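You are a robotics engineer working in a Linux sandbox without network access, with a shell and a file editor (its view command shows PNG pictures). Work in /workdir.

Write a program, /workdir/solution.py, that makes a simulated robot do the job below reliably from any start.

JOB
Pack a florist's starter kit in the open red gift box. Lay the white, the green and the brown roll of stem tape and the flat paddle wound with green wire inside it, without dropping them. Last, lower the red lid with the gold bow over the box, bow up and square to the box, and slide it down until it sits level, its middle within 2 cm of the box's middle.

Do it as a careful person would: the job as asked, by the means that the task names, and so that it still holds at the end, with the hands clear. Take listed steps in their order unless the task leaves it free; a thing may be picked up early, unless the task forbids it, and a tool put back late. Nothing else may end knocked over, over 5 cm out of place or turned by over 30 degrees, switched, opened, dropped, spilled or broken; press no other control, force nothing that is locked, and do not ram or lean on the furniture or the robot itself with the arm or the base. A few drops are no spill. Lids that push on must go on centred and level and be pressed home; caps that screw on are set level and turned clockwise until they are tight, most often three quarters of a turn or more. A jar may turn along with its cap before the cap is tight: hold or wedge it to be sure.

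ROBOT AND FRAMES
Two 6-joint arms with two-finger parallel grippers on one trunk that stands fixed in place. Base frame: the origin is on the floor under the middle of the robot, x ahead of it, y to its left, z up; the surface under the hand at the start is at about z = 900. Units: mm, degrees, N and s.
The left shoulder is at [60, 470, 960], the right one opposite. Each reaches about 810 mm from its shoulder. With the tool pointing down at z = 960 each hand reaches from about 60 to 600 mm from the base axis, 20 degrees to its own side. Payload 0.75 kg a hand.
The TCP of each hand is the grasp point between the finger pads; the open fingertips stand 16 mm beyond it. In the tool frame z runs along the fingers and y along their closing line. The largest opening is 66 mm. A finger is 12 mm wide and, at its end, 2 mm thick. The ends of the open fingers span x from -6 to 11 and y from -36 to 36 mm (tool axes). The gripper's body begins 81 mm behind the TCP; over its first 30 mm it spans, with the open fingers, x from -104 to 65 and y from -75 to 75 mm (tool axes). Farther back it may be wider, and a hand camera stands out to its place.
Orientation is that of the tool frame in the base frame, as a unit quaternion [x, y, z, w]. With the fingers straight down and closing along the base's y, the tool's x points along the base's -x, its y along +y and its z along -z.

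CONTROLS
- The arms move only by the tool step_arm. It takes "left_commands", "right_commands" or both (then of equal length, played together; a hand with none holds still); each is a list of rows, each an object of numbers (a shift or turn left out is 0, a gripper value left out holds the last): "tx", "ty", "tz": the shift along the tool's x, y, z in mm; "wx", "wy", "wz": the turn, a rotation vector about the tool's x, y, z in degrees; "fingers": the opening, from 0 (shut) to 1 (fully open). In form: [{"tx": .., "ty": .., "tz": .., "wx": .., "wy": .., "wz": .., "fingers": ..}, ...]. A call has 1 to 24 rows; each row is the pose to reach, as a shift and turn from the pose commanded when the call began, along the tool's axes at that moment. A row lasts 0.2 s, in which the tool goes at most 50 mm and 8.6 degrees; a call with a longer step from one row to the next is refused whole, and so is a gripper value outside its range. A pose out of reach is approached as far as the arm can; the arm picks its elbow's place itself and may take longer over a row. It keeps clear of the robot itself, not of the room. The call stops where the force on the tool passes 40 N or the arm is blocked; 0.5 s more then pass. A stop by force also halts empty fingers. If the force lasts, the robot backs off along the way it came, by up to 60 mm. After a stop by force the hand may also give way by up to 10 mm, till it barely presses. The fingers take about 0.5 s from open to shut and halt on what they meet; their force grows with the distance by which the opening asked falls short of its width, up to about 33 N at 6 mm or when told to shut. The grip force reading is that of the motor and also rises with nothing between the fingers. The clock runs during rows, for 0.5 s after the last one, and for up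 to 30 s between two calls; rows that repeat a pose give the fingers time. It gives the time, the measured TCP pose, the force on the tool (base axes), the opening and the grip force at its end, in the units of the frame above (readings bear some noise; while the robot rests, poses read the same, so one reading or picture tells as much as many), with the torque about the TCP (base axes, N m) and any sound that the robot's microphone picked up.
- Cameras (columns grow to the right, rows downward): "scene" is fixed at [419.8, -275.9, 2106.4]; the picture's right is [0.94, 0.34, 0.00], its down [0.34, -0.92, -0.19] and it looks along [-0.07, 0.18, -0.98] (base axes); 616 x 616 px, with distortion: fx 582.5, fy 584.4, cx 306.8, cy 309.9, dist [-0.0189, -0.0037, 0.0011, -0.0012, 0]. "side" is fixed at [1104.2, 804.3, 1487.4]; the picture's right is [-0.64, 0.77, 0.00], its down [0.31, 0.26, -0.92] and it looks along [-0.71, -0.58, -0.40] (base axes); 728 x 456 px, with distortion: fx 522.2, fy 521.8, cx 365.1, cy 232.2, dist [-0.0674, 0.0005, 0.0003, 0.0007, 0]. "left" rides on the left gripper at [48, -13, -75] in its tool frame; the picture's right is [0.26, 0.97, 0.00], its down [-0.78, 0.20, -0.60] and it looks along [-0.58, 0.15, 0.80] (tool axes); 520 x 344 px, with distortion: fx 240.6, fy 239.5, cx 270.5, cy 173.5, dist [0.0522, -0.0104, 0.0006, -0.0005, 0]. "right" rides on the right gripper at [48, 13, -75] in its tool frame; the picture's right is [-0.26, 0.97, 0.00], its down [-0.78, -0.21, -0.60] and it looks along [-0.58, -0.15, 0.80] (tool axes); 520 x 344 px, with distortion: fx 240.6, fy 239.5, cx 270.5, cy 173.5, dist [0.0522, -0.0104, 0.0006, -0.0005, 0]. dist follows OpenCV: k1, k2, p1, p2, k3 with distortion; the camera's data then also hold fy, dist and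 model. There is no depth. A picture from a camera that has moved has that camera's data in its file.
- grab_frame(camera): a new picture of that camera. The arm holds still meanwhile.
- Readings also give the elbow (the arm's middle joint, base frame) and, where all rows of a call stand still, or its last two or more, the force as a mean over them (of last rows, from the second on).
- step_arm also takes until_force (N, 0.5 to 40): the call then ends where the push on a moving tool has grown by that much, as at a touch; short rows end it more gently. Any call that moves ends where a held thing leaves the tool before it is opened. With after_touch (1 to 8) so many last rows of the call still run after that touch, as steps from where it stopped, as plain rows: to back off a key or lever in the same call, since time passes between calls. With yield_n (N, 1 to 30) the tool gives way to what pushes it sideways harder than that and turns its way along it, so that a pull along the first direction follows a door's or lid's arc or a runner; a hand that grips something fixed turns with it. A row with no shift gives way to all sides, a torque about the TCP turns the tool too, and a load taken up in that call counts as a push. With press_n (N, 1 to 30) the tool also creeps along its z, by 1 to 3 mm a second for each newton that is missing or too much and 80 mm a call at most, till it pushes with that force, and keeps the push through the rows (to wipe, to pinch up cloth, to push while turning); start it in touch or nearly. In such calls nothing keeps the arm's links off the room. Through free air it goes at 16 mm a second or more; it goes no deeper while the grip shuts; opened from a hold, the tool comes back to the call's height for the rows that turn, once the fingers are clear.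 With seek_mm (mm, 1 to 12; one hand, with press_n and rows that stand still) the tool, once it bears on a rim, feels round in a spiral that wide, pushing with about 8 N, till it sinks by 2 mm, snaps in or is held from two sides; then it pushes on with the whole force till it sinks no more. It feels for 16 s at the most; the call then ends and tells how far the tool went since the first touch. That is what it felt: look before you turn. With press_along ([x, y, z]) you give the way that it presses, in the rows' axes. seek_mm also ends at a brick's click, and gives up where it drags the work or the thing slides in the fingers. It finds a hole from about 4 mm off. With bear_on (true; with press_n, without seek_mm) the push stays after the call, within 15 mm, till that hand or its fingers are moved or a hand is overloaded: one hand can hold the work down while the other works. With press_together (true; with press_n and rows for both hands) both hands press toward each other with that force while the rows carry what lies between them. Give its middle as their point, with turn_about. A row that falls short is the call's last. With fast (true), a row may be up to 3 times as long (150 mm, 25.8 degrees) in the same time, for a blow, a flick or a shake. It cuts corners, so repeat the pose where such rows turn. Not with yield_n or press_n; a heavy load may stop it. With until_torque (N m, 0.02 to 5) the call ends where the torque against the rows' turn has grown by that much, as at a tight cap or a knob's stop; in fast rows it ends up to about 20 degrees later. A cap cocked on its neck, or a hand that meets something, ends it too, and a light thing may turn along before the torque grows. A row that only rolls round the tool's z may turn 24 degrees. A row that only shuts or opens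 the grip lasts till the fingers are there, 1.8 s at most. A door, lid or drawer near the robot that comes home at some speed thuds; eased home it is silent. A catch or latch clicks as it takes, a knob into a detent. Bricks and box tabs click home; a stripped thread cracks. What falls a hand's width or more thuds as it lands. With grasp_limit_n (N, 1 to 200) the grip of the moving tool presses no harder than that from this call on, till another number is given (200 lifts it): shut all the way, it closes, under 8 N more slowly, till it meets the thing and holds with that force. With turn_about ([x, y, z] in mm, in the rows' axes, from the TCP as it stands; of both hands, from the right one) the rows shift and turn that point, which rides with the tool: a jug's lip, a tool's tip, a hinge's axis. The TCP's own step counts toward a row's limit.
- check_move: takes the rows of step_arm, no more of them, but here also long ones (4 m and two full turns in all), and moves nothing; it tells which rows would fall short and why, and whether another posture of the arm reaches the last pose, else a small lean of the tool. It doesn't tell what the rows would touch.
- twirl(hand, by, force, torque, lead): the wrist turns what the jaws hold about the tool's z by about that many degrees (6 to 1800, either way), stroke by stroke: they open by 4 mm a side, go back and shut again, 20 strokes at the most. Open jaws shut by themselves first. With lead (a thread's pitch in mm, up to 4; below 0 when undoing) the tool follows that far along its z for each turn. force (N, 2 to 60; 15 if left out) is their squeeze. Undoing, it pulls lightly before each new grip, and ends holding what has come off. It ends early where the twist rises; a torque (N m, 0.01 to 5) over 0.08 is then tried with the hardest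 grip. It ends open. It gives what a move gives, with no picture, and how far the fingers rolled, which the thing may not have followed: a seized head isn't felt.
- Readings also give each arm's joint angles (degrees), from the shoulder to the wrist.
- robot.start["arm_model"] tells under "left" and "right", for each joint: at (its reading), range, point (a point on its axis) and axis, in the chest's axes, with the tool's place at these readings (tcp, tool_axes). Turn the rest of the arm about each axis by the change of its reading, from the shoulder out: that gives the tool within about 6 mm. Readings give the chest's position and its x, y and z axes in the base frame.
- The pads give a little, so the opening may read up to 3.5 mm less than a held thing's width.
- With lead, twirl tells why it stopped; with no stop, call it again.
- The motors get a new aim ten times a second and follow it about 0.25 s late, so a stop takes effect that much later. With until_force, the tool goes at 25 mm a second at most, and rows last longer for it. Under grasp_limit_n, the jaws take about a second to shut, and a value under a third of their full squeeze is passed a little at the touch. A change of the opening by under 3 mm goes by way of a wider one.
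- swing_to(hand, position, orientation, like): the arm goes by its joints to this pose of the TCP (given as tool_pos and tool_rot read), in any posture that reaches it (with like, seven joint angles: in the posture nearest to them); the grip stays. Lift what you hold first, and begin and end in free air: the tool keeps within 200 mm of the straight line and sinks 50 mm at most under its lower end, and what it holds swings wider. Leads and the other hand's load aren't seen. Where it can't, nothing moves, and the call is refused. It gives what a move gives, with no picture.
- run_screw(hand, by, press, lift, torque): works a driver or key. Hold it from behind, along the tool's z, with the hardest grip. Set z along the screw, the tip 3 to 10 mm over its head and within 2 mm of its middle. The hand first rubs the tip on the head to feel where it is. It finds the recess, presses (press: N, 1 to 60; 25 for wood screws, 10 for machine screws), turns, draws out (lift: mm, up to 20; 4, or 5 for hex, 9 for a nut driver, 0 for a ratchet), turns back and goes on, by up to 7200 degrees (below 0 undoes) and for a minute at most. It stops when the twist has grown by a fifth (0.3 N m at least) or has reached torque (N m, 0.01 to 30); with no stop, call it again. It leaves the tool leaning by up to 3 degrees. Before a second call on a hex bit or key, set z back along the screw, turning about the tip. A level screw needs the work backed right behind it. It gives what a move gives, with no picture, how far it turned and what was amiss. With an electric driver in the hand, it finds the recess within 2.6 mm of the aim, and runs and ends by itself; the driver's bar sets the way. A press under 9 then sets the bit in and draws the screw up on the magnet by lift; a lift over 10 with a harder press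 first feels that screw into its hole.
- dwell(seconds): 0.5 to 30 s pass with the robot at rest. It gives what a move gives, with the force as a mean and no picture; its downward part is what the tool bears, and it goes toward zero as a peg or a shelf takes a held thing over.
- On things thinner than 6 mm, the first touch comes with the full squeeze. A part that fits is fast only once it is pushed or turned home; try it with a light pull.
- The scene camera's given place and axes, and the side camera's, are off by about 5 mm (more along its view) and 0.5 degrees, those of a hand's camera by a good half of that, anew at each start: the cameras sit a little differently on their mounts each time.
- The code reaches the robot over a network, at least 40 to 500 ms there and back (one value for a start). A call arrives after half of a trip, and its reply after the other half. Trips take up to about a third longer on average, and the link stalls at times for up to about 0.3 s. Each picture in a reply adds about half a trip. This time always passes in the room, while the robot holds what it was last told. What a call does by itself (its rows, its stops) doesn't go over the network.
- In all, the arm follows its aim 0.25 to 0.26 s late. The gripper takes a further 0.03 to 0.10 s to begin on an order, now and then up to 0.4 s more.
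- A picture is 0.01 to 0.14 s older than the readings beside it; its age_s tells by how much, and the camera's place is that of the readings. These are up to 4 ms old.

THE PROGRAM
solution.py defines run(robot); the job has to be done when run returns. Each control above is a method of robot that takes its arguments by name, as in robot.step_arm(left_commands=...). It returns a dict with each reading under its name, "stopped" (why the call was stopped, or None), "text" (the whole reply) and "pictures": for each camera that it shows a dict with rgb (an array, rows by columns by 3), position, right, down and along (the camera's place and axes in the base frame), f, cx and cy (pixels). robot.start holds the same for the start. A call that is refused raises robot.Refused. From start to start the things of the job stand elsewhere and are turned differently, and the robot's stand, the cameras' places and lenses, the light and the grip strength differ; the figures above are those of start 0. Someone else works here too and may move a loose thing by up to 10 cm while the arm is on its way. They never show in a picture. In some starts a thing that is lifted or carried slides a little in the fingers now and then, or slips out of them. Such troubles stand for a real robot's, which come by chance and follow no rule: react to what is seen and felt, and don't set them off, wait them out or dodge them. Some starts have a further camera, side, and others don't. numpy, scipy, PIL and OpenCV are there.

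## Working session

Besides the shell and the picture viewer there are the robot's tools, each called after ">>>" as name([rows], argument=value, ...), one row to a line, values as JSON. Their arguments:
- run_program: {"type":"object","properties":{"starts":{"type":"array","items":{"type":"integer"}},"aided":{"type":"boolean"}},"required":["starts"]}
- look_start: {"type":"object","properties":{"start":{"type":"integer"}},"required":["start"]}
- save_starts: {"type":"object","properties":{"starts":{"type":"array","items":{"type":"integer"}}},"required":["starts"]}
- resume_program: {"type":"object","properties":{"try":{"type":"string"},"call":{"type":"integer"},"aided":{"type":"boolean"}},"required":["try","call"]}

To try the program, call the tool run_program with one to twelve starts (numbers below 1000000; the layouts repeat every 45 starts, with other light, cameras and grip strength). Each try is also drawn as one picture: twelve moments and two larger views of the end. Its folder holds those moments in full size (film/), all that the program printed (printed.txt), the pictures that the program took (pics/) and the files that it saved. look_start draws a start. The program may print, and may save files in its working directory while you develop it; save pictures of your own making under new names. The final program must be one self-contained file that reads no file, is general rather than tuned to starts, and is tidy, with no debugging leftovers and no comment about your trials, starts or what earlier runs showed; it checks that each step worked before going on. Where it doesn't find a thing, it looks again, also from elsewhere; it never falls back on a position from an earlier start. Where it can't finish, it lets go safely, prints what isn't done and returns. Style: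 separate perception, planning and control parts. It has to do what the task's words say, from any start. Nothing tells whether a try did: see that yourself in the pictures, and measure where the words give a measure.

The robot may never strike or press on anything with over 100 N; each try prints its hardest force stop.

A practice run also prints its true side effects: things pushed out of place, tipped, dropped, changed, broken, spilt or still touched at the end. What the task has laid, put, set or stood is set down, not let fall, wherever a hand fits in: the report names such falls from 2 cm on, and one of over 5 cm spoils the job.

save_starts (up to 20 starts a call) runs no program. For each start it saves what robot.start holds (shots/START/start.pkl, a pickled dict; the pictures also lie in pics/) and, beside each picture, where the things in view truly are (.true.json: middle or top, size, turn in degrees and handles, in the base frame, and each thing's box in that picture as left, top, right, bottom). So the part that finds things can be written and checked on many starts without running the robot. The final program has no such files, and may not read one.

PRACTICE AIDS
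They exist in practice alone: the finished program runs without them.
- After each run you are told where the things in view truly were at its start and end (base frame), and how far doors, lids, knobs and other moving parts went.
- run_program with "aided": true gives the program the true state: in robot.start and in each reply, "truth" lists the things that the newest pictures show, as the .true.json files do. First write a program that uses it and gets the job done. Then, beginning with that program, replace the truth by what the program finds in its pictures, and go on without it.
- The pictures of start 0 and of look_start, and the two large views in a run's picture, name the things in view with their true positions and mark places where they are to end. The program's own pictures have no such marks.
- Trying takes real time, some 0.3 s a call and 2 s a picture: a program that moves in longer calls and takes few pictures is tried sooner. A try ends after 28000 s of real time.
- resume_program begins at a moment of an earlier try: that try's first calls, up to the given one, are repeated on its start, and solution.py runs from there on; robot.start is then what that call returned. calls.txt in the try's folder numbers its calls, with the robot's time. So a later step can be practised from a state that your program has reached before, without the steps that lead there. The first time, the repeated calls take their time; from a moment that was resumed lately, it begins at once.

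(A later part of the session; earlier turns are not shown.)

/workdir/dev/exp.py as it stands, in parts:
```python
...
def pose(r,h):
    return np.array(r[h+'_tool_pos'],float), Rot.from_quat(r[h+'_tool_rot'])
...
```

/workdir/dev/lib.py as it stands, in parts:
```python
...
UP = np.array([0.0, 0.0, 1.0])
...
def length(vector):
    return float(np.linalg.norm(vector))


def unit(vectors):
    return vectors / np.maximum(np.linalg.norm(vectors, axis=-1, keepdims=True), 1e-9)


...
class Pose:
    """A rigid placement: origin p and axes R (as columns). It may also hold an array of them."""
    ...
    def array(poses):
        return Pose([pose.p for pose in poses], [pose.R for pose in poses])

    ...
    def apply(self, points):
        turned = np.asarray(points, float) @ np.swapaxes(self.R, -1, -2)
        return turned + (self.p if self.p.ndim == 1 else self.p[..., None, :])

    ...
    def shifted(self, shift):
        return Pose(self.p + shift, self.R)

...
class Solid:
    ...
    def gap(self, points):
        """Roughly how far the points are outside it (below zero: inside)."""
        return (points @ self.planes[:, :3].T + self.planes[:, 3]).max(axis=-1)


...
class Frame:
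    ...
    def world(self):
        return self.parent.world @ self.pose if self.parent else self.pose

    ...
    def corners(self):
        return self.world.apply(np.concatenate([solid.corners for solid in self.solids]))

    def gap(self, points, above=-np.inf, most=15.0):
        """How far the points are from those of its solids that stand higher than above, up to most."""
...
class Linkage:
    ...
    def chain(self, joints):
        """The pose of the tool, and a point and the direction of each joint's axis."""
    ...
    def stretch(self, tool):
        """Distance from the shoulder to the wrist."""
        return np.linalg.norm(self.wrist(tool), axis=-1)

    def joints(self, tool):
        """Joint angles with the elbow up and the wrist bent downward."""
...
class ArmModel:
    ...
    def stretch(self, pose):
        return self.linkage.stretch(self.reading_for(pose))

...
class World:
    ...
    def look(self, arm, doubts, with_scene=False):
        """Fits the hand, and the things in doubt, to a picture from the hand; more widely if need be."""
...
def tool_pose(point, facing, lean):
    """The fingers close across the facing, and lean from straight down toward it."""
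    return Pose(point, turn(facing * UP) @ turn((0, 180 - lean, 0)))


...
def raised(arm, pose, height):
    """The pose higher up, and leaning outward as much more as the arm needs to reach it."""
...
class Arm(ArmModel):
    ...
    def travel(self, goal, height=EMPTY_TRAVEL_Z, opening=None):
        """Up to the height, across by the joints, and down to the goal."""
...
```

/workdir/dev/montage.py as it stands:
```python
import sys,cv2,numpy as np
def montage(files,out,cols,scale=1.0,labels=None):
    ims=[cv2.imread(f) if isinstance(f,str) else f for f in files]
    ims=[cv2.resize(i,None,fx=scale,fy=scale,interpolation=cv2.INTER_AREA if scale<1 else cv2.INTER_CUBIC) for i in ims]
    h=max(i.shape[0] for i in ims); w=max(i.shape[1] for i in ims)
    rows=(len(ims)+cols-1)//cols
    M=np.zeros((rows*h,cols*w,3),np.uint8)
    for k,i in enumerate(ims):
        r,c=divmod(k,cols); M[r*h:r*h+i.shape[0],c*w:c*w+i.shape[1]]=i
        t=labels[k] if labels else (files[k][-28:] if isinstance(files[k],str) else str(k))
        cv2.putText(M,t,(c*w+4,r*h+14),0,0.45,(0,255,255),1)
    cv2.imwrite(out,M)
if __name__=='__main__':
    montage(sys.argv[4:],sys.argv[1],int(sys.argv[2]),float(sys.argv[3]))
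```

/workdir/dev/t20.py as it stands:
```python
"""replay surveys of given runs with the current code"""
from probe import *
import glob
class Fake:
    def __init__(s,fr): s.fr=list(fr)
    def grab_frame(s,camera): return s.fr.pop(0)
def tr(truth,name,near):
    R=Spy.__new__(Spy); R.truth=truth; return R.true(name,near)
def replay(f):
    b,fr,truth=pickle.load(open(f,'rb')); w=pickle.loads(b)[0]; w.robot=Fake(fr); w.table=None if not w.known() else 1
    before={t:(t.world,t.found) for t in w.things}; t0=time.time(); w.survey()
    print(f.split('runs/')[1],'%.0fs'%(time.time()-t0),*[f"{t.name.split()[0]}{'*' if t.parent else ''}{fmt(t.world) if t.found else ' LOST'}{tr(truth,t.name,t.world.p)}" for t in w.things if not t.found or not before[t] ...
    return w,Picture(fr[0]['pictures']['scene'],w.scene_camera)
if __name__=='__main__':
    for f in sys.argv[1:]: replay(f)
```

```bash
cd /workdir/runs/020_start102; grep -n "PLAN\|TROUBLE\|survey" log.txt; echo; awk '/PLAN lid/{f=1} f' log.txt | cut -c1-260
```

```text
1:[5] survey box(504.1 -30.3 900.0 y-2.8 t0.0)T(510 -33 z900-972 y87 t0) lid(505.6 -254.5 900.0 y73.5 t0.0)T(511 -258 z900-952 y-107 t0) white(320.9 160.8 900.0 y0.0 t0.0)T(327 157 z900-913 y96 t0) green(324.8 262.3 900.0 y0.0 t0.0)T(331 260 z900-913 y88 t0) brown(304.4 37.3 900.0 y0.0 t0.0)T(310 35 z900-913 y72 t0) paddle(300.4 -122.5 900.0 y83.2 t0.0)T(306 -124 z900-918 y83 t0)
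4:[13] === PLAN white roll left lean 12 final False merit 1.5 end (360.0 -35.0 900.0 y-45.0 t0.0) stretch 402 571 7s
8:[17] TROUBLE the white roll isn't where it was expected
10:[21] survey white(375.2 106.4 900.0 y0.0 t0.0)T(381 103 z900-913 y99 t0)
11:[21] === PLAN white roll right lean 27 final True merit 1.7 end (525.7 -17.3 903.5 y57.1 t0.0) stretch 575 569 4s
27:[43] survey box(501.7 -29.0 900.0 y-2.8 t0.0)T(508 -31 z900-972 y87 t0) white(525.7 -17.5 903.5 y57.2 t0.0)T(531 -22 z904-917 y82 t0)
28:[43] === PLAN green roll left lean 0 final False merit 1.0 end (325.0 140.0 900.0 y0.0 t0.0) stretch 379 475 4s
44:[64] survey
45:[64] === PLAN green roll right lean 32 final True merit 2.6 end (530.4 -16.3 916.6 y12.2 t0.0) stretch 562 565 0s
61:[86] survey
62:[86] === PLAN brown roll right lean 32 final True merit 2.8 end (530.9 -8.7 929.7 y57.4 t0.0) stretch 473 568 5s
78:[108] survey
79:[108] === PLAN paddle right lean 39 final True merit 1.3 end (523.6 -15.0 942.8 y87.3 t0.0) stretch 333 580 8s
95:[129] survey
96:[129] === PLAN lid right lean 55 final True merit 5.2 end (502.2 -28.9 972.1 y-2.6 t0.0) stretch 422 545 0s
115:[153] TROUBLE the lid didn't go down
126:[167] survey box(518.0 16.3 900.0 y4.8 t0.0)T(524 15 z900-972 y95 t0) lid(507.9 -252.9 900.0 y72.7 t0.0)T(513 -256 z900-952 y-107 t0) white(540.3 30.8 903.5 y64.8 t0.0)T(546 28 z904-917 y90 t0) green(544.0 33.7 916.6 y19.8 t0.0)T(550 33 z917-930 y89 t0) brown(548.9 39.7 929.7 y64.8 t0.0)T(555 39 z930-943 y73 t0) paddle(538.4 33.5 942.8 y94.4 t0.0)T(544 32 z943-961 y95 t0)
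127:[167] === PLAN lid right lean 55 final True merit 1.7 end (518.0 16.3 972.1 y4.8 t0.0) stretch 423 572 2s
146:[191] TROUBLE the lid didn't go down
157:[205] survey box(527.3 52.6 900.0 y13.5 t0.0)T(533 51 z900-972 y103 t0) lid(507.9 -252.3 900.0 y72.7 t0.0)T(513 -256 z900-952 y-108 t0) white(547.1 70.4 903.5 y73.5 t0.0)T(553 67 z904-917 y98 t0) green(550.3 73.8 916.6 y28.5 t0.0)T(556 73 z917-930 y97 t0) brown(554.2 80.5 929.7 y73.6 t0.0)T(560 80 z930-943 y81 t0) paddle(544.8 72.8 942.8 y103.2 t0.0)T(551 71 z943-961 y103 t0)
158:[205] === PLAN lid right lean 0 final False merit -1.2 end (360.0 -140.0 900.0 y120.0 t0.0) stretch 533 482 2s
174:[226] survey lid(352.1 -141.3 900.0 y120.0 t0.0)T(357 -144 z900-952 y-60 t0)
175:[226] === PLAN lid left lean 49 final True merit 5.8 end (527.3 52.7 972.1 y-76.5 t0.0) stretch 541 543 0s
197:[257] survey

[129] === PLAN lid right lean 55 final True merit 5.2 end (502.2 -28.9 972.1 y-2.6 t0.0) stretch 422 545 0s
[131] look box:327/355 lid:95/95 paddle:8/9 c3 dh [0.4 0.8 0.2 -0.1 0.1 -0.2] lid d[-1.0 -3.4 -0.0 -0.0 0.0 0.3] (504.6 -257.9 900.0 y73.8 t0.0) T(511 -258 z900-952 y-107 t0)
[132]   miss [-0.2 -1.0 1.7 0.5 0.1 -0.1] F [2.1 0.3 4.9] w 42.4
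[133] look box:241/257 lid:205/229 c1 dh [-0.1 0.2 -0.1 0.0 -0.2 0.0] lid d[0.3 2.1 -0.0 -0.0 0.0 -0.5] (504.8 -255.8 900.0 y73.3 t0.0) T(511 -258 z900-952 y-107 t0)
[134]   miss [-0.8 2.9 1.3 0.3 0.4 0.1] F [2.3 -0.5 6.7] w 42.4
[135] look box:159/159 lid:245/308 c0 dh [0.0 0.2 0.3 0.1 -0.1 0.0] lid d[0.1 0.5 -0.0 -0.0 0.0 -0.1] (505.0 -255.3 900.0 y73.2 t0.0) T(511 -258 z900-952 y-107 t0)
[136]   miss [-1.1 1.8 0.4 0.4 0.4 -0.0] F [2.3 -1.3 6.6] w 42.4
[137]   opening 0 15.4
[138]   miss [-1.4 -1.7 1.3 0.5 0.2 -0.3] F [1.0 0.4 -11.1] w 15.4
[139] look box:43/52 lid:139/242 c1 dh [0.1 0.0 0.4 0.2 -0.0 -0.0] lid d[-0.0 -1.3 -0.7 0.6 1.2 -0.0] (507.8 -254.8 924.5 y73.0 t1.6) T(514 -257 z922-977 y-106 t1) box d[-0.0 0.0 -0.0 -0.0 0.0 0.0] (502.1 -28.9 900.0 y-2.6 t0.0) T(508 -31 z900-972 y87 t0)
[143] look lid:397/424 c1 dh [0.5 0.2 -0.2 -0.1 -0.0 0.0] lid d[0.1 -0.2 0.7 -0.1 -1.2 -0.4] (496.6 -32.6 1016.4 y-2.5 t7.6) T(499 -36 z1001-1084 y177 t8) box d[0.0 0.0 0.0 0.0 0.0 0.0] (502.1 -28.9 900.0 y-2.6 t0.0) T(529 28 z900-972 y100 t0)
[144]   miss [1.0 -1.3 1.1 -0.4 -0.2 -0.3] F [-0.2 3.9 6.4] w 15.4
[146] look lid:394/416 c0 dh [-0.2 -0.3 -0.4 -0.1 0.0 0.0] lid d[0.0 0.0 -0.1 -0.0 0.0 -0.0] (494.2 -33.5 993.1 y-2.4 t7.1) T(497 -38 z978-1059 y178 t7) box d[0.0 0.0 0.0 0.0 0.0 0.0] (502.1 -28.9 900.0 y-2.6 t0.0) T(529 28 z900-972 y100 t0)
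[147]   miss [-0.5 0.6 4.4 -0.0 -0.4 -0.1] F [-2.6 -6.8 1.8] w 15.4
[148]   miss [0.5 -0.3 0.6 -0.4 -0.2 -0.1] F [-11.1 -18.2 -3.0] w 15.4
[149]   miss [0.4 -0.7 -9.8 -0.9 0.8 -0.1] F [-13.2 -18.2 1.4] w 15.4
[150]   miss [-1.1 0.3 -13.8 -1.3 1.2 -0.0] F [12.0 18.9 4.7] w 15.4
[151]   miss [-1.9 -0.7 -24.0 -1.9 2.0 0.1] F [-4.5 -6.9 16.0] w 15.5
[153] look box:22/22 lid:375/405 c1 dh [-0.4 0.3 -0.3 -0.1 0.0 0.1] lid d[-0.1 0.4 -0.0 -0.4 -0.1 0.5] (505.4 -26.0 967.7 y-2.7 t3.3) T(510 -29 z961-1027 y177 t3) box d[0.8 1.9 0.0 0.0 0.0 0.2] (503.0 -27.0 900.0 y-2.4 t0.0) T(530 28 z899-972 y100 t0)
[153] TROUBLE the lid didn't go down
[154]   opening 0 15.5
[157]   miss [-0.2 2.7 1.5 0.6 0.2 0.4] F [1.5 0.4 6.0] w 16.0
[158]   miss [0.2 1.7 1.2 0.5 0.3 0.2] F [1.4 -1.4 6.3] w 16.0
[159]   miss [-0.3 1.3 0.3 0.4 0.4 0.2] F [1.6 -0.4 5.2] w 16.0
[160]   miss [0.0 0.1 0.2 0.4 0.3 -0.0] F [2.0 -2.3 5.7] w 15.9
[161]   miss [-0.1 1.3 1.0 0.6 0.2 -0.1] F [2.5 0.1 5.9] w 15.9
[162]   miss [-0.6 1.0 1.6 0.3 0.1 -0.1] F [2.6 -0.8 5.4] w 15.9
[163]   miss [-2.3 0.9 -2.9 -0.1 -0.1 0.6] F [2.0 0.3 8.3] w 15.4
[164]   opening 42 42.3
[164] PRINT Setback: the lid didn't go down.
[167] survey box(518.0 16.3 900.0 y4.8 t0.0)T(524 15 z900-972 y95 t0) lid(507.9 -252.9 900.0 y72.7 t0.0)T(513 -256 z900-952 y-107 t0) white(540.3 30.8 903.5 y64.8 t0.0)T(546 28 z904-917 y90 t0) green(544.0 33.7 916.6 y19.8 t0.0)T(550 33 z917-930 y89 t0) brown(
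[167] === PLAN lid right lean 55 final True merit 1.7 end (518.0 16.3 972.1 y4.8 t0.0) stretch 423 572 2s
[169] look box:353/362 lid:106/106 paddle:7/10 c2 dh [0.1 -0.1 0.2 -0.1 0.2 -0.1] lid d[-0.7 -3.5 -0.0 0.0 0.0 0.4] (507.3 -256.4 900.0 y73.2 t0.0) T(513 -256 z900-952 y-107 t0)
[170]   miss [-0.8 0.4 0.9 0.1 0.0 0.1] F [1.8 0.2 6.9] w 42.3
[171] look box:230/238 lid:202/246 c1 dh [0.1 -0.2 0.0 0.1 0.0 0.0] lid d[0.1 1.9 -0.0 -0.0 0.0 -0.6] (507.4 -254.5 900.0 y72.6 t0.0) T(513 -256 z900-952 y-107 t0)
[172]   miss [0.1 2.2 0.0 0.5 0.2 0.0] F [2.1 -1.0 6.1] w 42.3
[173] look box:130/134 lid:238/322 c1 dh [-0.2 0.2 -0.1 -0.1 -0.2 0.1] lid d[0.1 0.5 -0.0 -0.0 0.0 -0.1] (507.5 -254.0 900.0 y72.5 t0.0) T(513 -256 z900-952 y-107 t0)
[174]   miss [0.8 0.2 1.3 0.2 0.3 -0.1] F [2.9 -0.5 6.6] w 42.3
[175]   opening 0 15.2
[176]   miss [-1.7 -0.4 1.7 0.4 0.2 0.1] F [0.0 0.5 -10.1] w 15.2
[177] look box:54/65 lid:145/260 c2 dh [0.2 0.0 0.3 0.2 -0.1 -0.1] lid d[0.9 0.9 -1.2 0.5 1.3 0.1] (508.3 -254.9 923.5 y71.8 t1.6) T(515 -256 z922-977 y-108 t1) box d[-0.2 -0.0 -0.0 -0.0 0.0 -0.1] (517.9 16.2 900.0 y4.7 t0.0) T(524 15 z900-972 y95 t0)
[181] look lid:390/418 c2 dh [1.0 0.1 -0.1 -0.1 -0.0 0.0] lid d[0.2 -0.2 0.4 0.1 -1.1 -0.2] (513.6 10.3 1017.1 y4.7 t7.8) T(516 6 z1001-1085 y-175 t8) box d[0.0 0.0 0.0 0.0 0.0 0.0] (517.9 16.2 900.0 y4.7 t0.0) T(533 51 z900-972 y103 t0)
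[182]   miss [1.4 -1.3 1.3 -0.4 -0.2 -0.1] F [2.8 2.6 6.5] w 15.1
[184] look lid:387/412 c0 dh [-0.1 -0.1 -0.3 -0.1 -0.0 0.1] lid d[0.1 0.1 -0.2 0.0 0.0 0.1] (510.4 11.2 993.0 y4.7 t7.2) T(514 7 z978-1060 y-175 t7) box d[0.0 0.0 0.0 0.0 0.0 0.0] (517.9 16.2 900.0 y4.7 t0.0) T(533 51 z900-972 y103 t0)
[185]   miss [0.5 -0.6 1.1 -0.2 -0.4 -0.4] F [0.5 2.9 6.6] w 15.1
[186]   miss [0.8 -0.5 0.4 -0.3 -0.4 -0.1] F [-13.1 -20.9 -4.3] w 15.1
[187]   miss [-0.1 -1.0 -10.4 -0.5 0.7 -0.2] F [-15.3 -21.8 0.3] w 15.1
[188]   miss [-0.1 -0.2 -14.2 -1.3 1.1 -0.2] F [12.9 23.5 5.2] w 15.1
[189]   miss [-1.6 -0.5 -24.1 -1.9 2.0 -0.3] F [5.3 12.4 17.7] w 14.9
[191] look box:20/23 lid:360/398 c2 dh [-0.7 0.0 -0.4 -0.0 0.0 0.0] lid d[-0.4 0.6 0.4 -0.5 -0.5 1.0] (521.1 18.9 967.7 y4.8 t3.8) T(525 16 z960-1030 y-175 t4) box d[1.3 3.7 0.0 0.0 0.0 0.6] (519.2 19.9 900.0 y5.3 t0.0) T(533 51 z899-972 y104 t0)
[191] TROUBLE the lid didn't go down
[192]   opening 0 14.9
[195]   miss [-0.2 -0.4 0.5 0.4 0.2 0.1] F [1.5 -0.4 6.1] w 15.0
[196]   miss [0.4 0.6 1.1 0.4 0.3 0.1] F [1.7 -0.1 6.4] w 15.0
[197]   miss [-0.1 1.2 0.5 0.3 0.4 0.1] F [2.2 0.6 6.3] w 15.0
[198]   miss [-0.7 1.7 -1.0 0.4 0.2 0.2] F [2.0 -0.2 6.2] w 14.9
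[199]   miss [-0.6 2.1 0.7 0.4 0.3 0.3] F [1.6 -0.6 6.4] w 14.9
[200]   miss [-0.3 0.5 1.8 0.3 0.3 0.2] F [2.8 -1.9 5.5] w 14.9
[201]   miss [0.4 0.1 -1.2 0.1 0.5 0.1] F [3.5 -0.4 8.3] w 14.9
[202]   opening 42 42.1
[202] PRINT Setback: the lid didn't go down.
[205] survey box(527.3 52.6 900.0 y13.5 t0.0)T(533 51 z900-972 y103 t0) lid(507.9 -252.3 900.0 y72.7 t0.0)T(513 -256 z900-952 y-108 t0) white(547.1 70.4 903.5 y73.5 t0.0)T(553 67 z904-917 y98 t0) green(550.3 73.8 916.6 y28.5 t0.0)T(556 73 z917-930 y97 t0) brow
[205] === PLAN lid right lean 0 final False merit -1.2 end (360.0 -140.0 900.0 y120.0 t0.0) stretch 533 482 2s
[208] look box:179/191 lid:317/329 green:2/3 brown:5/8 paddle:21/27 c7 dh [0.2 -1.2 1.5 -0.3 -0.2 -0.2] lid d[-0.3 -3.2 -0.0 -0.0 0.0 -0.1] (507.6 -255.6 900.0 y72.6 t0.0) T(513 -256 z900-952 y-108 t0)
[209]   miss [-1.1 -1.4 -0.3 0.0 0.3 -0.3] F [17.4 9.4 3.3] w 42.1
[210] look box:100/100 lid:340/351 c2 dh [0.1 -1.0 0.2 0.2 0.1 -0.1] lid d[-0.1 -0.7 -0.0 -0.0 0.0 0.1] (507.5 -256.3 900.0 y72.7 t0.0) T(513 -256 z900-952 y-108 t0)
[211]   miss [-1.4 -0.6 0.5 -0.4 0.0 0.2] F [-0.9 -0.3 4.3] w 42.1
[212] look box:83/85 lid:332/341 c5 dh [-0.5 -1.6 -0.9 -0.1 0.1 0.1] lid d[-0.2 -1.5 -0.0 -0.0 0.0 -0.0] (507.2 -257.8 900.0 y72.6 t0.0) T(513 -256 z900-952 y-108 t0)
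[213]   miss [-0.5 -0.5 2.5 -0.0 0.2 0.1] F [5.0 2.0 5.9] w 42.1
[214]   opening 0 15.1
[215]   miss [0.1 -0.6 1.9 0.1 -0.2 0.1] F [1.4 0.0 -8.7] w 15.1
[216] look box:60/60 lid:233/236 c1 dh [-0.1 0.1 0.2 0.1 -0.0 0.0] lid d[0.3 -0.3 0.9 -0.0 0.6 -1.4] (507.2 -257.3 922.5 y74.0 t0.6) T(514 -255 z922-975 y-106 t0) box d[0.0 -0.1 -0.0 0.0 0.0 -0.0] (527.3 52.5 900.0 y13.5 t0.0) T(533 51 z900-972 y103 t0)
[218] look box:24/25 lid:218/226 white:13/15 green:9/10 brown:0/2 paddle:9/14 c1 dh [-0.1 0.6 0.2 0.0 0.0 0.2] lid d[0.1 0.0 -0.1 0.0 0.1 -0.2] (358.6 -139.9 1002.2 y120.0 t0.1) T(364 -140 z1002-1056 y-60 t0) box d[0.1 -0.4 -0.0 0.0 -0.0 0.0] (527.5 52.0 900.0
[219]   miss [-0.4 -1.4 0.6 -0.2 0.0 -0.4] F [2.1 0.9 5.6] w 15.1
[220]   miss [-0.7 -1.7 -1.4 -0.3 0.3 0.0] F [1.2 2.6 9.1] w 15.1
[221]   opening 42 41.5
[222]   miss [-0.7 -0.6 1.5 0.1 -0.0 0.2] F [1.0 -0.8 -8.8] w 41.8
[223] look box:43/43 lid:312/327 c20 dh [-0.5 -1.3 1.4 0.6 -0.2 -0.1] lid d[-8.3 -4.8 -0.0 -0.0 0.0 0.2] (351.7 -144.8 900.0 y120.2 t0.0) T(357 -144 z900-952 y-60 t0)
[226] survey lid(352.1 -141.3 900.0 y120.0 t0.0)T(357 -144 z900-952 y-60 t0)
[226] === PLAN lid left lean 49 final True merit 5.8 end (527.3 52.7 972.1 y-76.5 t0.0) stretch 541 543 0s
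[229] look lid:146/149 c2 dh [-0.9 -0.1 3.8 -0.6 0.0 -0.1] lid d[-0.2 -0.8 -0.0 0.0 -0.0 -0.2] (352.0 -142.1 900.0 y-60.2 t0.0) T(357 -144 z900-952 y-60 t0)
[230]   miss [-0.1 0.1 -0.9 0.2 -0.1 -0.1] F [3.0 -4.7 7.8] w 42.5
[231] look lid:273/290 c0 dh [-0.3 0.1 -0.2 -0.2 0.1 -0.0] lid d[0.1 -0.6 0.0 0.0 -0.0 0.3] (352.1 -142.7 900.0 y-59.9 t0.0) T(357 -144 z900-952 y-60 t0)
[232]   miss [-0.6 0.6 -0.5 -0.0 -0.1 0.1] F [3.0 -5.9 6.4] w 42.5
[233] look lid:326/338 c2 dh [0.0 0.1 -1.2 0.1 0.1 0.0] lid d[-0.1 -0.3 0.0 -0.0 -0.0 -0.0] (352.0 -143.0 900.0 y-60.0 t0.0) T(357 -144 z900-952 y-60 t0)
[234]   miss [0.6 0.2 0.2 -0.2 -0.2 0.1] F [2.9 -5.2 7.1] w 42.5
[235]   opening 0 15.5
[236]   miss [1.4 -1.4 1.7 0.0 -0.1 -0.1] F [-1.0 2.2 -10.1] w 15.5
[237] look lid:279/295 c1 dh [0.0 0.0 0.0 0.0 0.0 0.0] lid d[1.0 -0.6 0.9 0.1 -0.0 0.1] (350.1 -142.0 922.0 y-60.0 t0.1) T(356 -144 z923-976 y-60 t0) box d[0.0 0.0 0.0 0.0 0.0 0.0] (527.3 52.7 900.0 y13.5 t0.0) T(533 51 z900-972 y103 t0)
[240] look box:102/114 lid:439/454 c2 dh [1.2 0.3 0.3 0.0 -0.1 0.1] lid d[0.1 -0.1 -0.0 0.1 -0.1 -0.0] (519.4 57.8 1019.7 y-76.5 t7.2) T(522 57 z1006-1087 y-77 t7) box d[0.6 0.3 0.0 0.0 0.0 0.2] (527.9 53.0 900.0 y13.7 t0.0) T(533 51 z900-972 y103 t0)
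[241]   miss [-1.2 -1.1 1.6 -0.2 0.1 -0.4] F [2.3 -0.9 6.1] w 15.5
[243] look box:49/80 lid:429/450 c1 dh [-0.6 -0.6 -0.3 0.0 0.1 -0.1] lid d[-0.1 0.0 0.2 -0.0 -0.0 -0.1] (521.1 58.1 992.7 y-76.2 t7.0) T(524 57 z978-1058 y-76 t7) box d[-0.1 0.4 0.0 0.0 0.0 0.0] (527.8 53.3 900.0 y13.7 t0.0) T(533 51 z900-972 y103 t0)
[244]   miss [-0.4 -1.2 1.3 -0.6 0.0 -0.3] F [4.6 -1.8 5.8] w 15.5
[245]   miss [0.2 -0.6 0.7 -0.4 -0.1 -0.2] F [-20.8 12.6 -6.1] w 15.5
[246]   miss [-0.1 -1.4 -0.3 -0.3 0.0 -0.3] F [-23.0 13.4 -4.9] w 15.5
[247]   miss [-0.4 -2.1 0.0 -0.2 0.5 -0.3] F [24.1 -15.6 2.1] w 15.5
[248]   miss [-1.5 -1.0 -1.6 -0.2 0.4 -0.1] F [1.0 -0.1 6.0] w 15.5
[250] look box:54/54 lid:414/437 c1 dh [0.3 0.2 -0.1 -0.0 -0.0 -0.0] lid d[0.2 -0.3 -0.1 0.2 0.3 -0.4] (529.6 54.8 945.1 y-76.1 t0.4) T(535 52 z946-999 y-76 t0) box d[3.3 0.5 0.0 0.0 0.0 0.2] (531.1 53.9 900.0 y13.9 t0.0) T(535 52 z900-972 y104 t0)
[251]   opening 42 42.4
[252]   miss [-0.5 -0.5 0.7 -0.4 0.1 0.0] F [-2.2 2.0 -10.0] w 42.4
[254] look box:22/22 lid:381/398 c1 dh [0.2 0.3 -0.1 0.0 -0.1 0.0] lid d[-0.7 -0.0 -1.9 0.3 -0.1 -0.0] (529.8 54.7 944.2 y-76.2 t0.3) T(535 52 z946-998 y-76 t0) box d[0.9 0.1 0.0 0.0 -0.0 0.0] (530.5 54.9 900.0 y13.9 t0.0) T(535 52 z900-972 y104 t0)
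[257] survey
[257] PRINT The kit is in the box and the lid is on.
```

View /workdir/runs/020_start102/film.png

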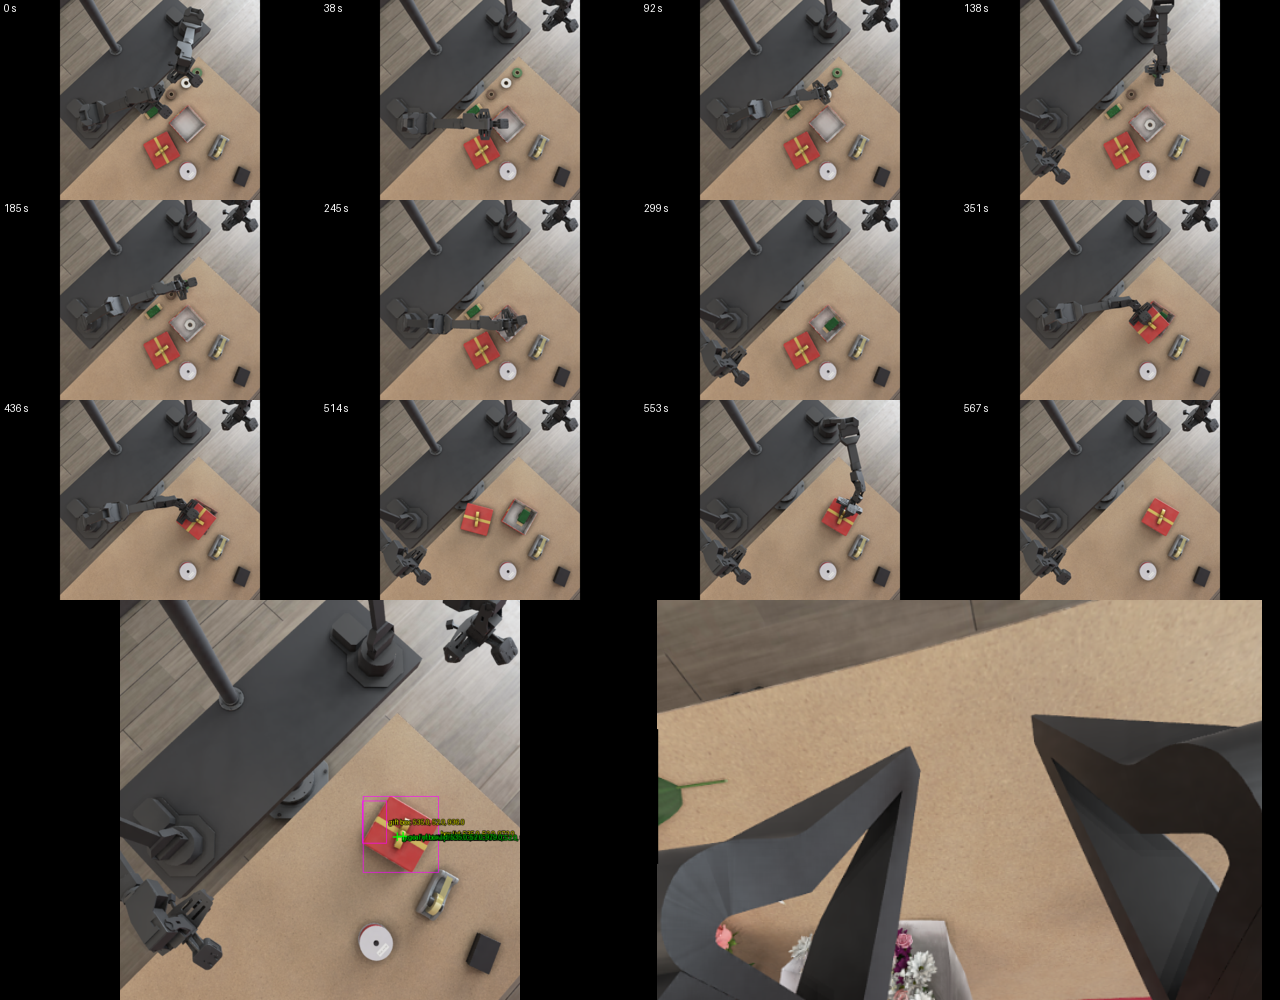

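```bash
cd /workdir/runs/020_start102; sed -n 138,146p calls.txt | cut -c1-200; ls st | sed -n 30,50p | tr '\n' ' '; cat /workdir/dev/t22.py; cat /workdir/dev/util.py | head -60
```

```text
138 319.7 s step_arm
139 320.1 s grab_frame
140 332.6 s step_arm
141 336.0 s step_arm
142 336.1 s grab_frame
143 336.6 s grab_frame
144 339.2 s step_arm
145 339.4 s grab_frame
146 339.8 s grab_frame
093_look.pkl 097_look.pkl 099_look.pkl 104_look.pkl 108_survey.pkl 110_look.pkl 112_look.pkl 114_look.pkl 118_look.pkl 120_look.pkl 125_look.pkl 129_survey.pkl 131_look.pkl 133_look.pkl 135_look.pkl 139_look.pkl 143_look.pkl 146_look.pkl 153_look.pkl 167_survey.pkl 169_look.pkl """replay plans after surveys: compare with the logged plan"""
from t20 import *
import re,io,contextlib
for d in sys.argv[1:]:
    L=open(d+'/log.txt').read().split('\n'); print(d)
    for f in sorted(glob.glob(d+'/st/*survey.pkl'))[1:]:
        n=int(f.split('/')[-1][:3]); old=[l for l in L if l.startswith(f'[{n}] ===') or l.startswith(f'[{n}] TROUBLE there')]
        if not old or ' lid' in old[0] or 'TROUBLE' in old[0]: continue
        b,fr,truth=pickle.load(open(f,'rb')); w=pickle.loads(b)[0]; w.robot=Fake(fr); w.table=1
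        for t in w.things: t.height=t.solids[0].corners[:,2].max()
        w.survey(); t=next((t for t in w.kit if t.parent is not w.box),None)
        if t is None or not t.found: continue
        t0=time.time(); p=CarryPlanner(w,t,0); l=p.next_leg()
        print('   old',old[0][:130]); print('   new',' '*13,t.name,l and f'{l.arm.side} lean {180-l.grip.tilt:.0f} final {l.final} merit {l.merit:.1f} end {fmt(l.end)}',len(p.goals),'%.0fs'%(time.time()-t0),flush=True)
import resource; print('MB',resource.getrusage(resource.RUSAGE_SELF).ru_maxrss/1000)
import sys,json,pickle; sys.path.insert(0,'/workdir/dev')
from lib import *
from montage import montage
np.set_printoptions(precision=2,suppress=True,linewidth=170)
def NFrame(*a,name='',**k):
    f=Frame(*a,**k); f.name=name; return f
def truth_bodies(things,lid_yaw=0):
    out={}; cols=['white','green','brown']
    for t in things:
        if 'centre' not in t: continue
        p=Pose.level(t['centre'][0],t['centre'][1],t['foot_top_z'][0],t['yaw']); n=t['name']
        if n=='stem tape': c=cols.pop(0); out[c]=NFrame(p,solids=roll_shape(c),name=c)
        elif n=='gift box': out['box']=NFrame(p,solids=box_shape(),name='box')
        elif n=='box lid': out['lid']=NFrame(p@Pose.level(0,0,0,lid_yaw),solids=lid_shape(),name='lid')
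        elif n.startswith('paddle'): out['paddle']=NFrame(p,solids=paddle_shape(),name='paddle')
    return out
def shot(s):
    return pickle.load(open(f'/workdir/shots/{s}/start.pkl','rb')), json.load(open(f'/workdir/shots/{s}/pics/000_scene.true.json'))['things']
def draw(pic,tracked,bodies,z=2,crop=None):
    im=cv2.resize(pic.rgb[...,::-1].astype(np.uint8),None,fx=z,fy=z,interpolation=cv2.INTER_CUBIC)
    o=Outline(pic,list(tracked),list(bodies))
    if len(o.points):
        off,w=o.search(3)
        for p,f,k in zip(o.pixels,off,w):
            c=(255,255,0) if k>0.3 and abs(f)<1.5 else (255,0,255)
            cv2.circle(im,tuple(np.round(((p+0.5)*z-0.5)*8).astype(int)),6,c,-1,cv2.LINE_AA,3)
        if crop:
            c=(o.pixels.min(0)+o.pixels.max(0))/2*z; x,y=np.maximum(c-np.array(crop)/2,0).astype(int); im=im[y:y+crop[1],x:x+crop[0]]
    return im
def rpose(r,h): return Pose(r[h+'_tool_pos'],Rotation.from_quat(r[h+'_tool_rot']).as_matrix())
def handframes(r,h,data,mount=None):
    hand=Frame(rpose(r,h),name='hand'); w=r[h+'_gripper_width']
    cam=Frame(mount or hand.pose.inverse()@Picture.given_pose(data),hand,name='cam')
    F=[Frame(Pose((0,s*w/2,0)),hand,finger_shape(s),name=f'f{s}') for s in (-1,1)]
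    return hand,cam,F
```

```bash
cd /workdir/dev; cat > t23.py <<'E'
"""replay the carry path between two looks"""
from util import *
def load(f):
    b,fr,truth=pickle.load(open(f,'rb')); return pickle.loads(b)
w,arm,_,_=load(sys.argv[1]); w2,arm2,_,_=load(sys.argv[2])
thing=next(t for t in w.things if t.parent is arm.hand)
goal=arm2.hand.pose
P=[]
arm.follow=lambda poses,o=None:P.extend(poses)
arm.travel(goal,goal.p[2]-8)
for p in P:
    arm.hand.pose=p; c=thing.corners(); pts=thing.world.apply(thing.foot)
    print(p.p,'J',arm.linkage.joints(p),'tilt %.0f low %.0f gap %.0f'%(thing.world.tilt,c[:,2].min(),w.box.gap(pts,most=50.).min()))
E
python t23.py ../runs/020_start102/st/139_look.pkl ../runs/020_start102/st/143_look.pkl
```

```text
[ 506.13 -260.09  988.16] J [   7.34   27.06   88.1    61.94   59.06 -100.87] tilt 1 low 939 gap 43
[ 506.13 -260.09 1004.94] J [  7.34  25.8   86.49  60.47  60.45 -97.96] tilt 1 low 956 gap 43
[ 506.13 -260.09 1021.72] J [  7.34  24.68  84.7   59.09  61.91 -95.09] tilt 1 low 973 gap 43
[ 506.13 -260.09 1038.49] J [  7.34  23.7   82.73  57.8   63.45 -92.27] tilt 1 low 990 gap 43
[ 506.13 -260.09 1055.27] J [  7.34  22.89  80.58  56.59  65.06 -89.5 ] tilt 1 low 1006 gap 43
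[ 506.13 -260.09 1055.27] J [  7.34  22.89  80.58  56.59  65.06 -89.5 ] tilt 1 low 1006 gap 43
[ 502.62 -253.55 1055.27] J [  9.13  23.04  78.46  51.95  65.83 -81.98] tilt 5 low 998 gap 38
[ 499.45 -247.63 1055.27] J [ 10.92  23.27  76.34  47.43  66.74 -74.72] tilt 9 low 990 gap 34
[ 496.66 -242.25 1055.27] J [ 12.7   23.58  74.24  43.04  67.74 -67.73] tilt 13 low 982 gap 29
[ 494.29 -237.33 1055.27] J [ 14.49  23.96  72.17  38.77  68.81 -61.02] tilt 17 low 976 gap 26
[ 492.37 -232.78 1055.27] J [ 16.28  24.4   70.16  34.62  69.88 -54.58] tilt 21 low 971 gap 22
[ 490.91 -228.49 1055.27] J [ 18.06  24.9   68.21  30.57  70.94 -48.39] tilt 24 low 967 gap 19
[ 489.92 -224.38 1055.27] J [ 19.85  25.43  66.34  26.61  71.93 -42.44] tilt 27 low 963 gap 16
[ 489.38 -220.36 1055.27] J [ 21.64  26.    64.57  22.74  72.83 -36.72] tilt 29 low 961 gap 13
[ 489.3  -216.32 1055.27] J [ 23.42  26.59  62.91  18.93  73.6  -31.18] tilt 32 low 960 gap 10
[ 489.64 -212.17 1055.27] J [ 25.21  27.2   61.38  15.17  74.22 -25.82] tilt 33 low 961 gap 7
[ 490.35 -207.83 1055.27] J [ 27.    27.82  59.99  11.46  74.66 -20.6 ] tilt 35 low 962 gap 4
[ 491.41 -203.22 1055.27] J [ 28.78  28.45  58.75   7.79  74.9  -15.48] tilt 36 low 963 gap 0
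[ 492.75 -198.25 1055.27] J [ 30.57  29.06  57.67   4.14  74.93 -10.44] tilt 36 low 963 gap -1
[ 494.3  -192.85 1055.27] J [32.36 29.68 56.76  0.51 74.74 -5.44] tilt 36 low 961 gap -0
[ 496.   -186.95 1055.27] J [34.14 30.28 56.02 -3.11 74.33 -0.44] tilt 36 low 959 gap -0
[ 497.77 -180.5  1055.27] J [35.93 30.87 55.46 -6.72 73.7   4.58] tilt 35 low 957 gap 1
[ 499.52 -173.45 1055.27] J [ 37.72  31.44  55.07 -10.34  72.85   9.68] tilt 33 low 957 gap -0
[ 501.16 -165.75 1055.27] J [ 39.5   32.01  54.85 -13.98  71.81  14.87] tilt 32 low 957 gap -1
[ 502.61 -157.38 1055.27] J [ 41.29  32.57  54.78 -17.66  70.58  20.2 ] tilt 29 low 958 gap -1
[ 503.76 -148.32 1055.27] J [ 43.08  33.13  54.87 -21.38  69.2   25.68] tilt 27 low 961 gap 2
[ 504.52 -138.55 1055.27] J [ 44.86  33.69  55.08 -25.18  67.69  31.36] tilt 24 low 964 gap 2
[ 504.78 -128.08 1055.27] J [ 46.65  34.26  55.41 -29.06  66.09  37.26] tilt 21 low 969 gap 5
[ 504.46 -116.9  1055.27] J [ 48.44  34.85  55.84 -33.05  64.42  43.39] tilt 17 low 974 gap 5
[ 503.46 -105.06 1055.27] J [ 50.22  35.47  56.34 -37.18  62.74  49.78] tilt 14 low 981 gap 8
[ 501.67  -92.57 1055.27] J [ 52.01  36.11  56.91 -41.45  61.08  56.44] tilt 10 low 988 gap 15
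[ 499.01  -79.48 1055.27] J [ 53.8   36.8   57.51 -45.89  59.48  63.38] tilt 6 low 996 gap 24
[ 495.4   -65.83 1055.27] J [ 55.58  37.53  58.13 -50.51  57.99  70.59] tilt 1 low 1005 gap 33
[ 490.75  -51.68 1055.27] J [ 57.37  38.31  58.76 -55.31  56.64  78.06] tilt 3 low 1001 gap 29
[ 484.99  -37.11 1063.27] J [ 59.16  38.91  58.22 -59.46  56.18  84.33] tilt 8 low 1001 gap 28
[ 484.99  -37.11 1063.27] J [ 59.16  38.91  58.22 -59.46  56.18  84.33] tilt 8 low 1001 gap 28
```

```bash
cd /workdir/dev; cat > t24.py <<'E'
"""levelled against joint paths: recorded carries"""
from util import *
import glob
def load(f):
    b,fr,truth=pickle.load(open(f,'rb')); return pickle.loads(b)
def paths(arm,ends,height):
    L=arm.linkage
    first,last=(L.joints(p) for p in ends); sweep=np.abs(last-first)
    count=int(max(sweep[:2].max()/3,sweep.max()/6))+1
    J=[];V=[]
    for s in np.linspace(0,1,count+1):
        p=L.chain(first+(last-first)*s)[0]
        J.append(p.shifted(UP*max(height-p.p[2],0)))
        up=p.R@unit((1-s)*ends[0].R[2]+s*ends[1].R[2])
        R=Rotation.align_vectors(UP,up)[0].as_matrix()@p.R
        q=Pose(p.p+L.hand*(R[:,2]-p.R[:,2]),R)
        V.append(q.shifted(UP*max(height-q.p[2],0)))
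    return J,V
def desc(arm,P,thing=None):
    j=np.array([arm.linkage.joints(p) for p in P]); s=[arm.linkage.stretch(p) for p in P]
    low=0
    if thing:
        lows=[]
        for p in P: arm.hand.pose=p; lows.append(thing.corners()[:,2].min())
        low=min(lows)
    return np.array([j[:,4].min(),j[:,4].max(),np.abs(j[:,3]).max(),np.abs(j[:,5]).max(),max(s)-max(s[0],s[-1]),np.abs(np.diff(j,axis=0)).max(),low,max(p.p[2] for p in P)-max(P[0].p[2],P[-1].p[2])])
if __name__=='__main__':
  rows=[]
  for d in sorted(glob.glob('/workdir/runs/020_*')+glob.glob('/workdir/runs/016_*')):
    F=sorted(glob.glob(d+'/st/*look.pkl')); prev=None
    for f in F:
        w,arm,_,_=load(f); th=next((t for t in w.things if t.parent is arm.hand),None)
        if th and prev and length((prev[1].hand.pose.p-arm.hand.pose.p)[:2])>40:
            a=prev[1]; goal=arm.hand.pose; h=goal.p[2]-8*(th.name=='lid')
            ends=[raised(a,p,max(h-p.p[2],0)) for p in (a.hand.pose,goal)]
            J,V=paths(a,ends,h); rows.append((f[14:-9],th.name,desc(a,J,prev[2]),desc(a,V,prev[2])))
        prev=(w,arm,th) if th else None
  print('minbend maxbend roll facing dstretch step low over')
  for k in (2,3): A=np.array([r[k] for r in rows]); print(len(A),A.min(0),A.max(0))
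  for r in sorted(rows,key=lambda r:r[2][6])[:12]: print(r[0],r[1],r[2].round(),r[3].round())
E
python t24.py; python -c "
import pickle;s=pickle.load(open('/workdir/shots/0/start.pkl','rb'));print(s['arm_model']['left']['range'])"
```

```text
minbend maxbend roll facing dstretch step low over
138 [ 29.73  32.79   0.08   2.86   0.     2.7  956.65   0.  ] [ 101.38  102.84   59.46  100.71    9.82    7.52 1007.29   47.56]
138 [ 22.25  32.79   0.08   2.86   0.     2.7  985.39   0.  ] [ 101.38  102.84   59.46  100.71    0.     14.29 1007.29   48.05]
020_start102/st/143 lid [ 56.  75.  59.  89.   9.   8. 957.   0.] [  22.   65.   59.   89.    0.   14. 1001.    0.]
020_start102/st/181 lid [ 51.  71.  57.  89.   0.   7. 964.   0.] [  24.   64.   57.   89.    0.   12. 1001.    1.]
016_start65/st/116 lid [ 43.  59.  57.  78.   0.   7. 972.   0.] [  23.   55.   57.   78.    0.   12. 1004.    8.]
020_start110/st/137 lid [ 42.  59.  56.  78.   0.   7. 973.   0.] [  23.   57.   56.   78.    0.   12. 1005.    9.]
016_start68/st/141 lid [ 78.  95.  24.  78.   1.   6. 975.   0.] [ 72.  95.  24.  78.   0.   6. 994.   0.]
020_start113/st/134 lid [ 80.  95.  24.  79.   4.   6. 976.   0.] [ 74.  95.  24.  79.   0.   6. 996.   0.]
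020_start104/st/136 lid [ 30.  60.  53.  76.   0.   7. 979.   0.] [  23.   60.   53.   76.    0.   10. 1003.   12.]
020_start106/st/113 lid [ 46.  63.  48.  78.   2.   7. 980.   0.] [  31.   61.   48.   78.    0.    9. 1005.    0.]
020_start108/st/175 lid [ 77.  79.  56.  99.   0.   5. 985.   3.] [ 77.  79.  56.  99.   0.   5. 985.   4.]
016_start67/st/155 lid [ 46.  54.  57.  80.   1.   7. 986.   0.] [  30.   48.   57.   80.    0.    9. 1004.    0.]
016_start70/st/113 lid [ 97.  98.   0.  74.   0.   6. 988.   0.] [ 97.  98.   0.  74.   0.   6. 988.   0.]
020_start103/st/158 lid [ 61.  87.  30.  82.  10.   6. 991.   0.] [  57.   87.   30.   82.    0.    7. 1004.    0.]
[[-175.0, 175.0], [-104.0, 70.0], [0.0, 0.0], [2.0, 178.0], [-175.0, 175.0], [-105.0, 126.0], [-175.0, 175.0]]
```

```bash
cd /workdir/dev; cat > t25.py <<'E'
from t24 import *
w,arm,_,_=load('/workdir/runs/020_start102/st/139_look.pkl')
rng=np.random.default_rng(0); L=arm.linkage
def ok(p):
    j=L.joints(p); sp=587-L.stretch(p)
    return 0<sp<340 and abs(j[3])<95 and 18<j[4]<118 and abs(j[5])<112
def rnd(lean,z,box=False):
    while True:
        p=np.array([rng.uniform(440,620),rng.uniform(-120,160),z]) if box else np.array([rng.uniform(290,720),rng.uniform(-420,400),z])
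        q=tool_pose(p,rng.uniform(-180,180),lean)
        if ok(q): return q
home=tool_pose(L.shoulder+(220,0,200),0,0)
for lean,z0,z1,h in ((55,935,1007,1055),(49,935,1007,1055),(39,915,950,1020),(32,915,930,1020),(12,915,930,1020)):
  for kind in ('box','table','empty'):
    A=[]
    for k in range(250):
        a=home if kind=='empty' else rnd(lean,z0); b=rnd(lean,z1 if kind=='box' else z0,kind=='box'); hh=1080 if kind=='empty' else h
        ends=[raised(arm,p,max(hh-p.p[2],0)) for p in (a,b)]
        J,V=paths(arm,ends,hh); A.append([desc(arm,J),desc(arm,V)])
    A=np.array(A)
    print(lean,kind,'J minbend %.0f'%A[:,0,0].min(),'| V minbend',np.percentile(A[:,1,0],[0,2,10,25]).round(),'max',A[:,1].max(0).round(),'J',A[:,0].max(0).round())
E
python t25.py
```

```text
55 box J minbend 25 | V minbend [23. 24. 29. 32.] max [ 97. 106.  59. 112.   0.  13.   0.  16.] J [ 97. 108.  59. 112.  33.  11.   0.  18.]
55 table J minbend 29 | V minbend [18. 22. 28. 32.] max [ 92. 109.  58. 113.   0.  14.   0.  18.] J [ 93. 122.  58. 113.  35.  11.   0.  20.]
55 empty J minbend 30 | V minbend [30. 34. 39. 46.] max [ 88. 110.  60. 109.   0.   7.   0.   1.] J [105. 110.  60. 109.   0.   6.   0.   2.]
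49 box J minbend 29 | V minbend [29. 31. 34. 38.] max [ 95. 105.  52. 103.   0.  11.   0.  38.] J [ 95. 117.  52. 103.  30.   9.   0.  35.]
49 table J minbend 33 | V minbend [26. 28. 33. 37.] max [ 93. 106.  52. 111.   0.  13.   0.  46.] J [ 93. 114.  52. 111.  31.   9.   0.  46.]
49 empty J minbend 37 | V minbend [37. 39. 44. 49.] max [ 89. 110.  54. 105.   0.   7.   0.   2.] J [105. 110.  54. 105.   0.   6.   0.   2.]
39 box J minbend 37 | V minbend [36. 37. 41. 44.] max [ 89. 107.  41. 109.   0.   9.   0.  46.] J [ 89. 114.  41. 109.  18.   7.   0.  24.]
39 table J minbend 37 | V minbend [34. 36. 38. 41.] max [ 93. 107.  41. 101.   0.   9.   0.  49.] J [ 99. 113.  41. 101.  18.   7.   0.  39.]
39 empty J minbend 47 | V minbend [47. 48. 52. 59.] max [ 95. 110.  43. 108.   0.   7.   0.   3.] J [109. 110.  43. 108.   0.   6.   0.   4.]
32 box J minbend 43 | V minbend [43. 44. 48. 53.] max [ 93. 105.  34. 108.   0.   8.   0.  47.] J [ 93. 105.  34. 108.  11.   6.   0.  43.]
32 table J minbend 43 | V minbend [43. 44. 45. 49.] max [ 92. 105.  34. 111.   0.   8.   0.  42.] J [ 92. 105.  34. 111.  13.   6.   0.  41.]
32 empty J minbend 55 | V minbend [55. 55. 59. 64.] max [ 98. 110.  36. 107.   0.   7.   0.   4.] J [110. 110.  36. 107.   0.   6.   0.   4.]
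12 box J minbend 68 | V minbend [68. 69. 71. 76.] max [ 95. 103.  14. 110.   0.   6.   0.  39.] J [ 99. 103.  13. 110.   2.   6.   0.  39.]
12 table J minbend 68 | V minbend [68. 69. 70. 73.] max [ 94. 104.  13. 110.   0.   6.   0.  43.] J [ 94. 104.  13. 110.   2.   6.   0.  41.]
12 empty J minbend 76 | V minbend [76. 79. 82. 85.] max [105. 110.  13. 108.   0.   6.   0.   6.] J [110. 110.  13. 108.   0.   6.   0.   6.]
```

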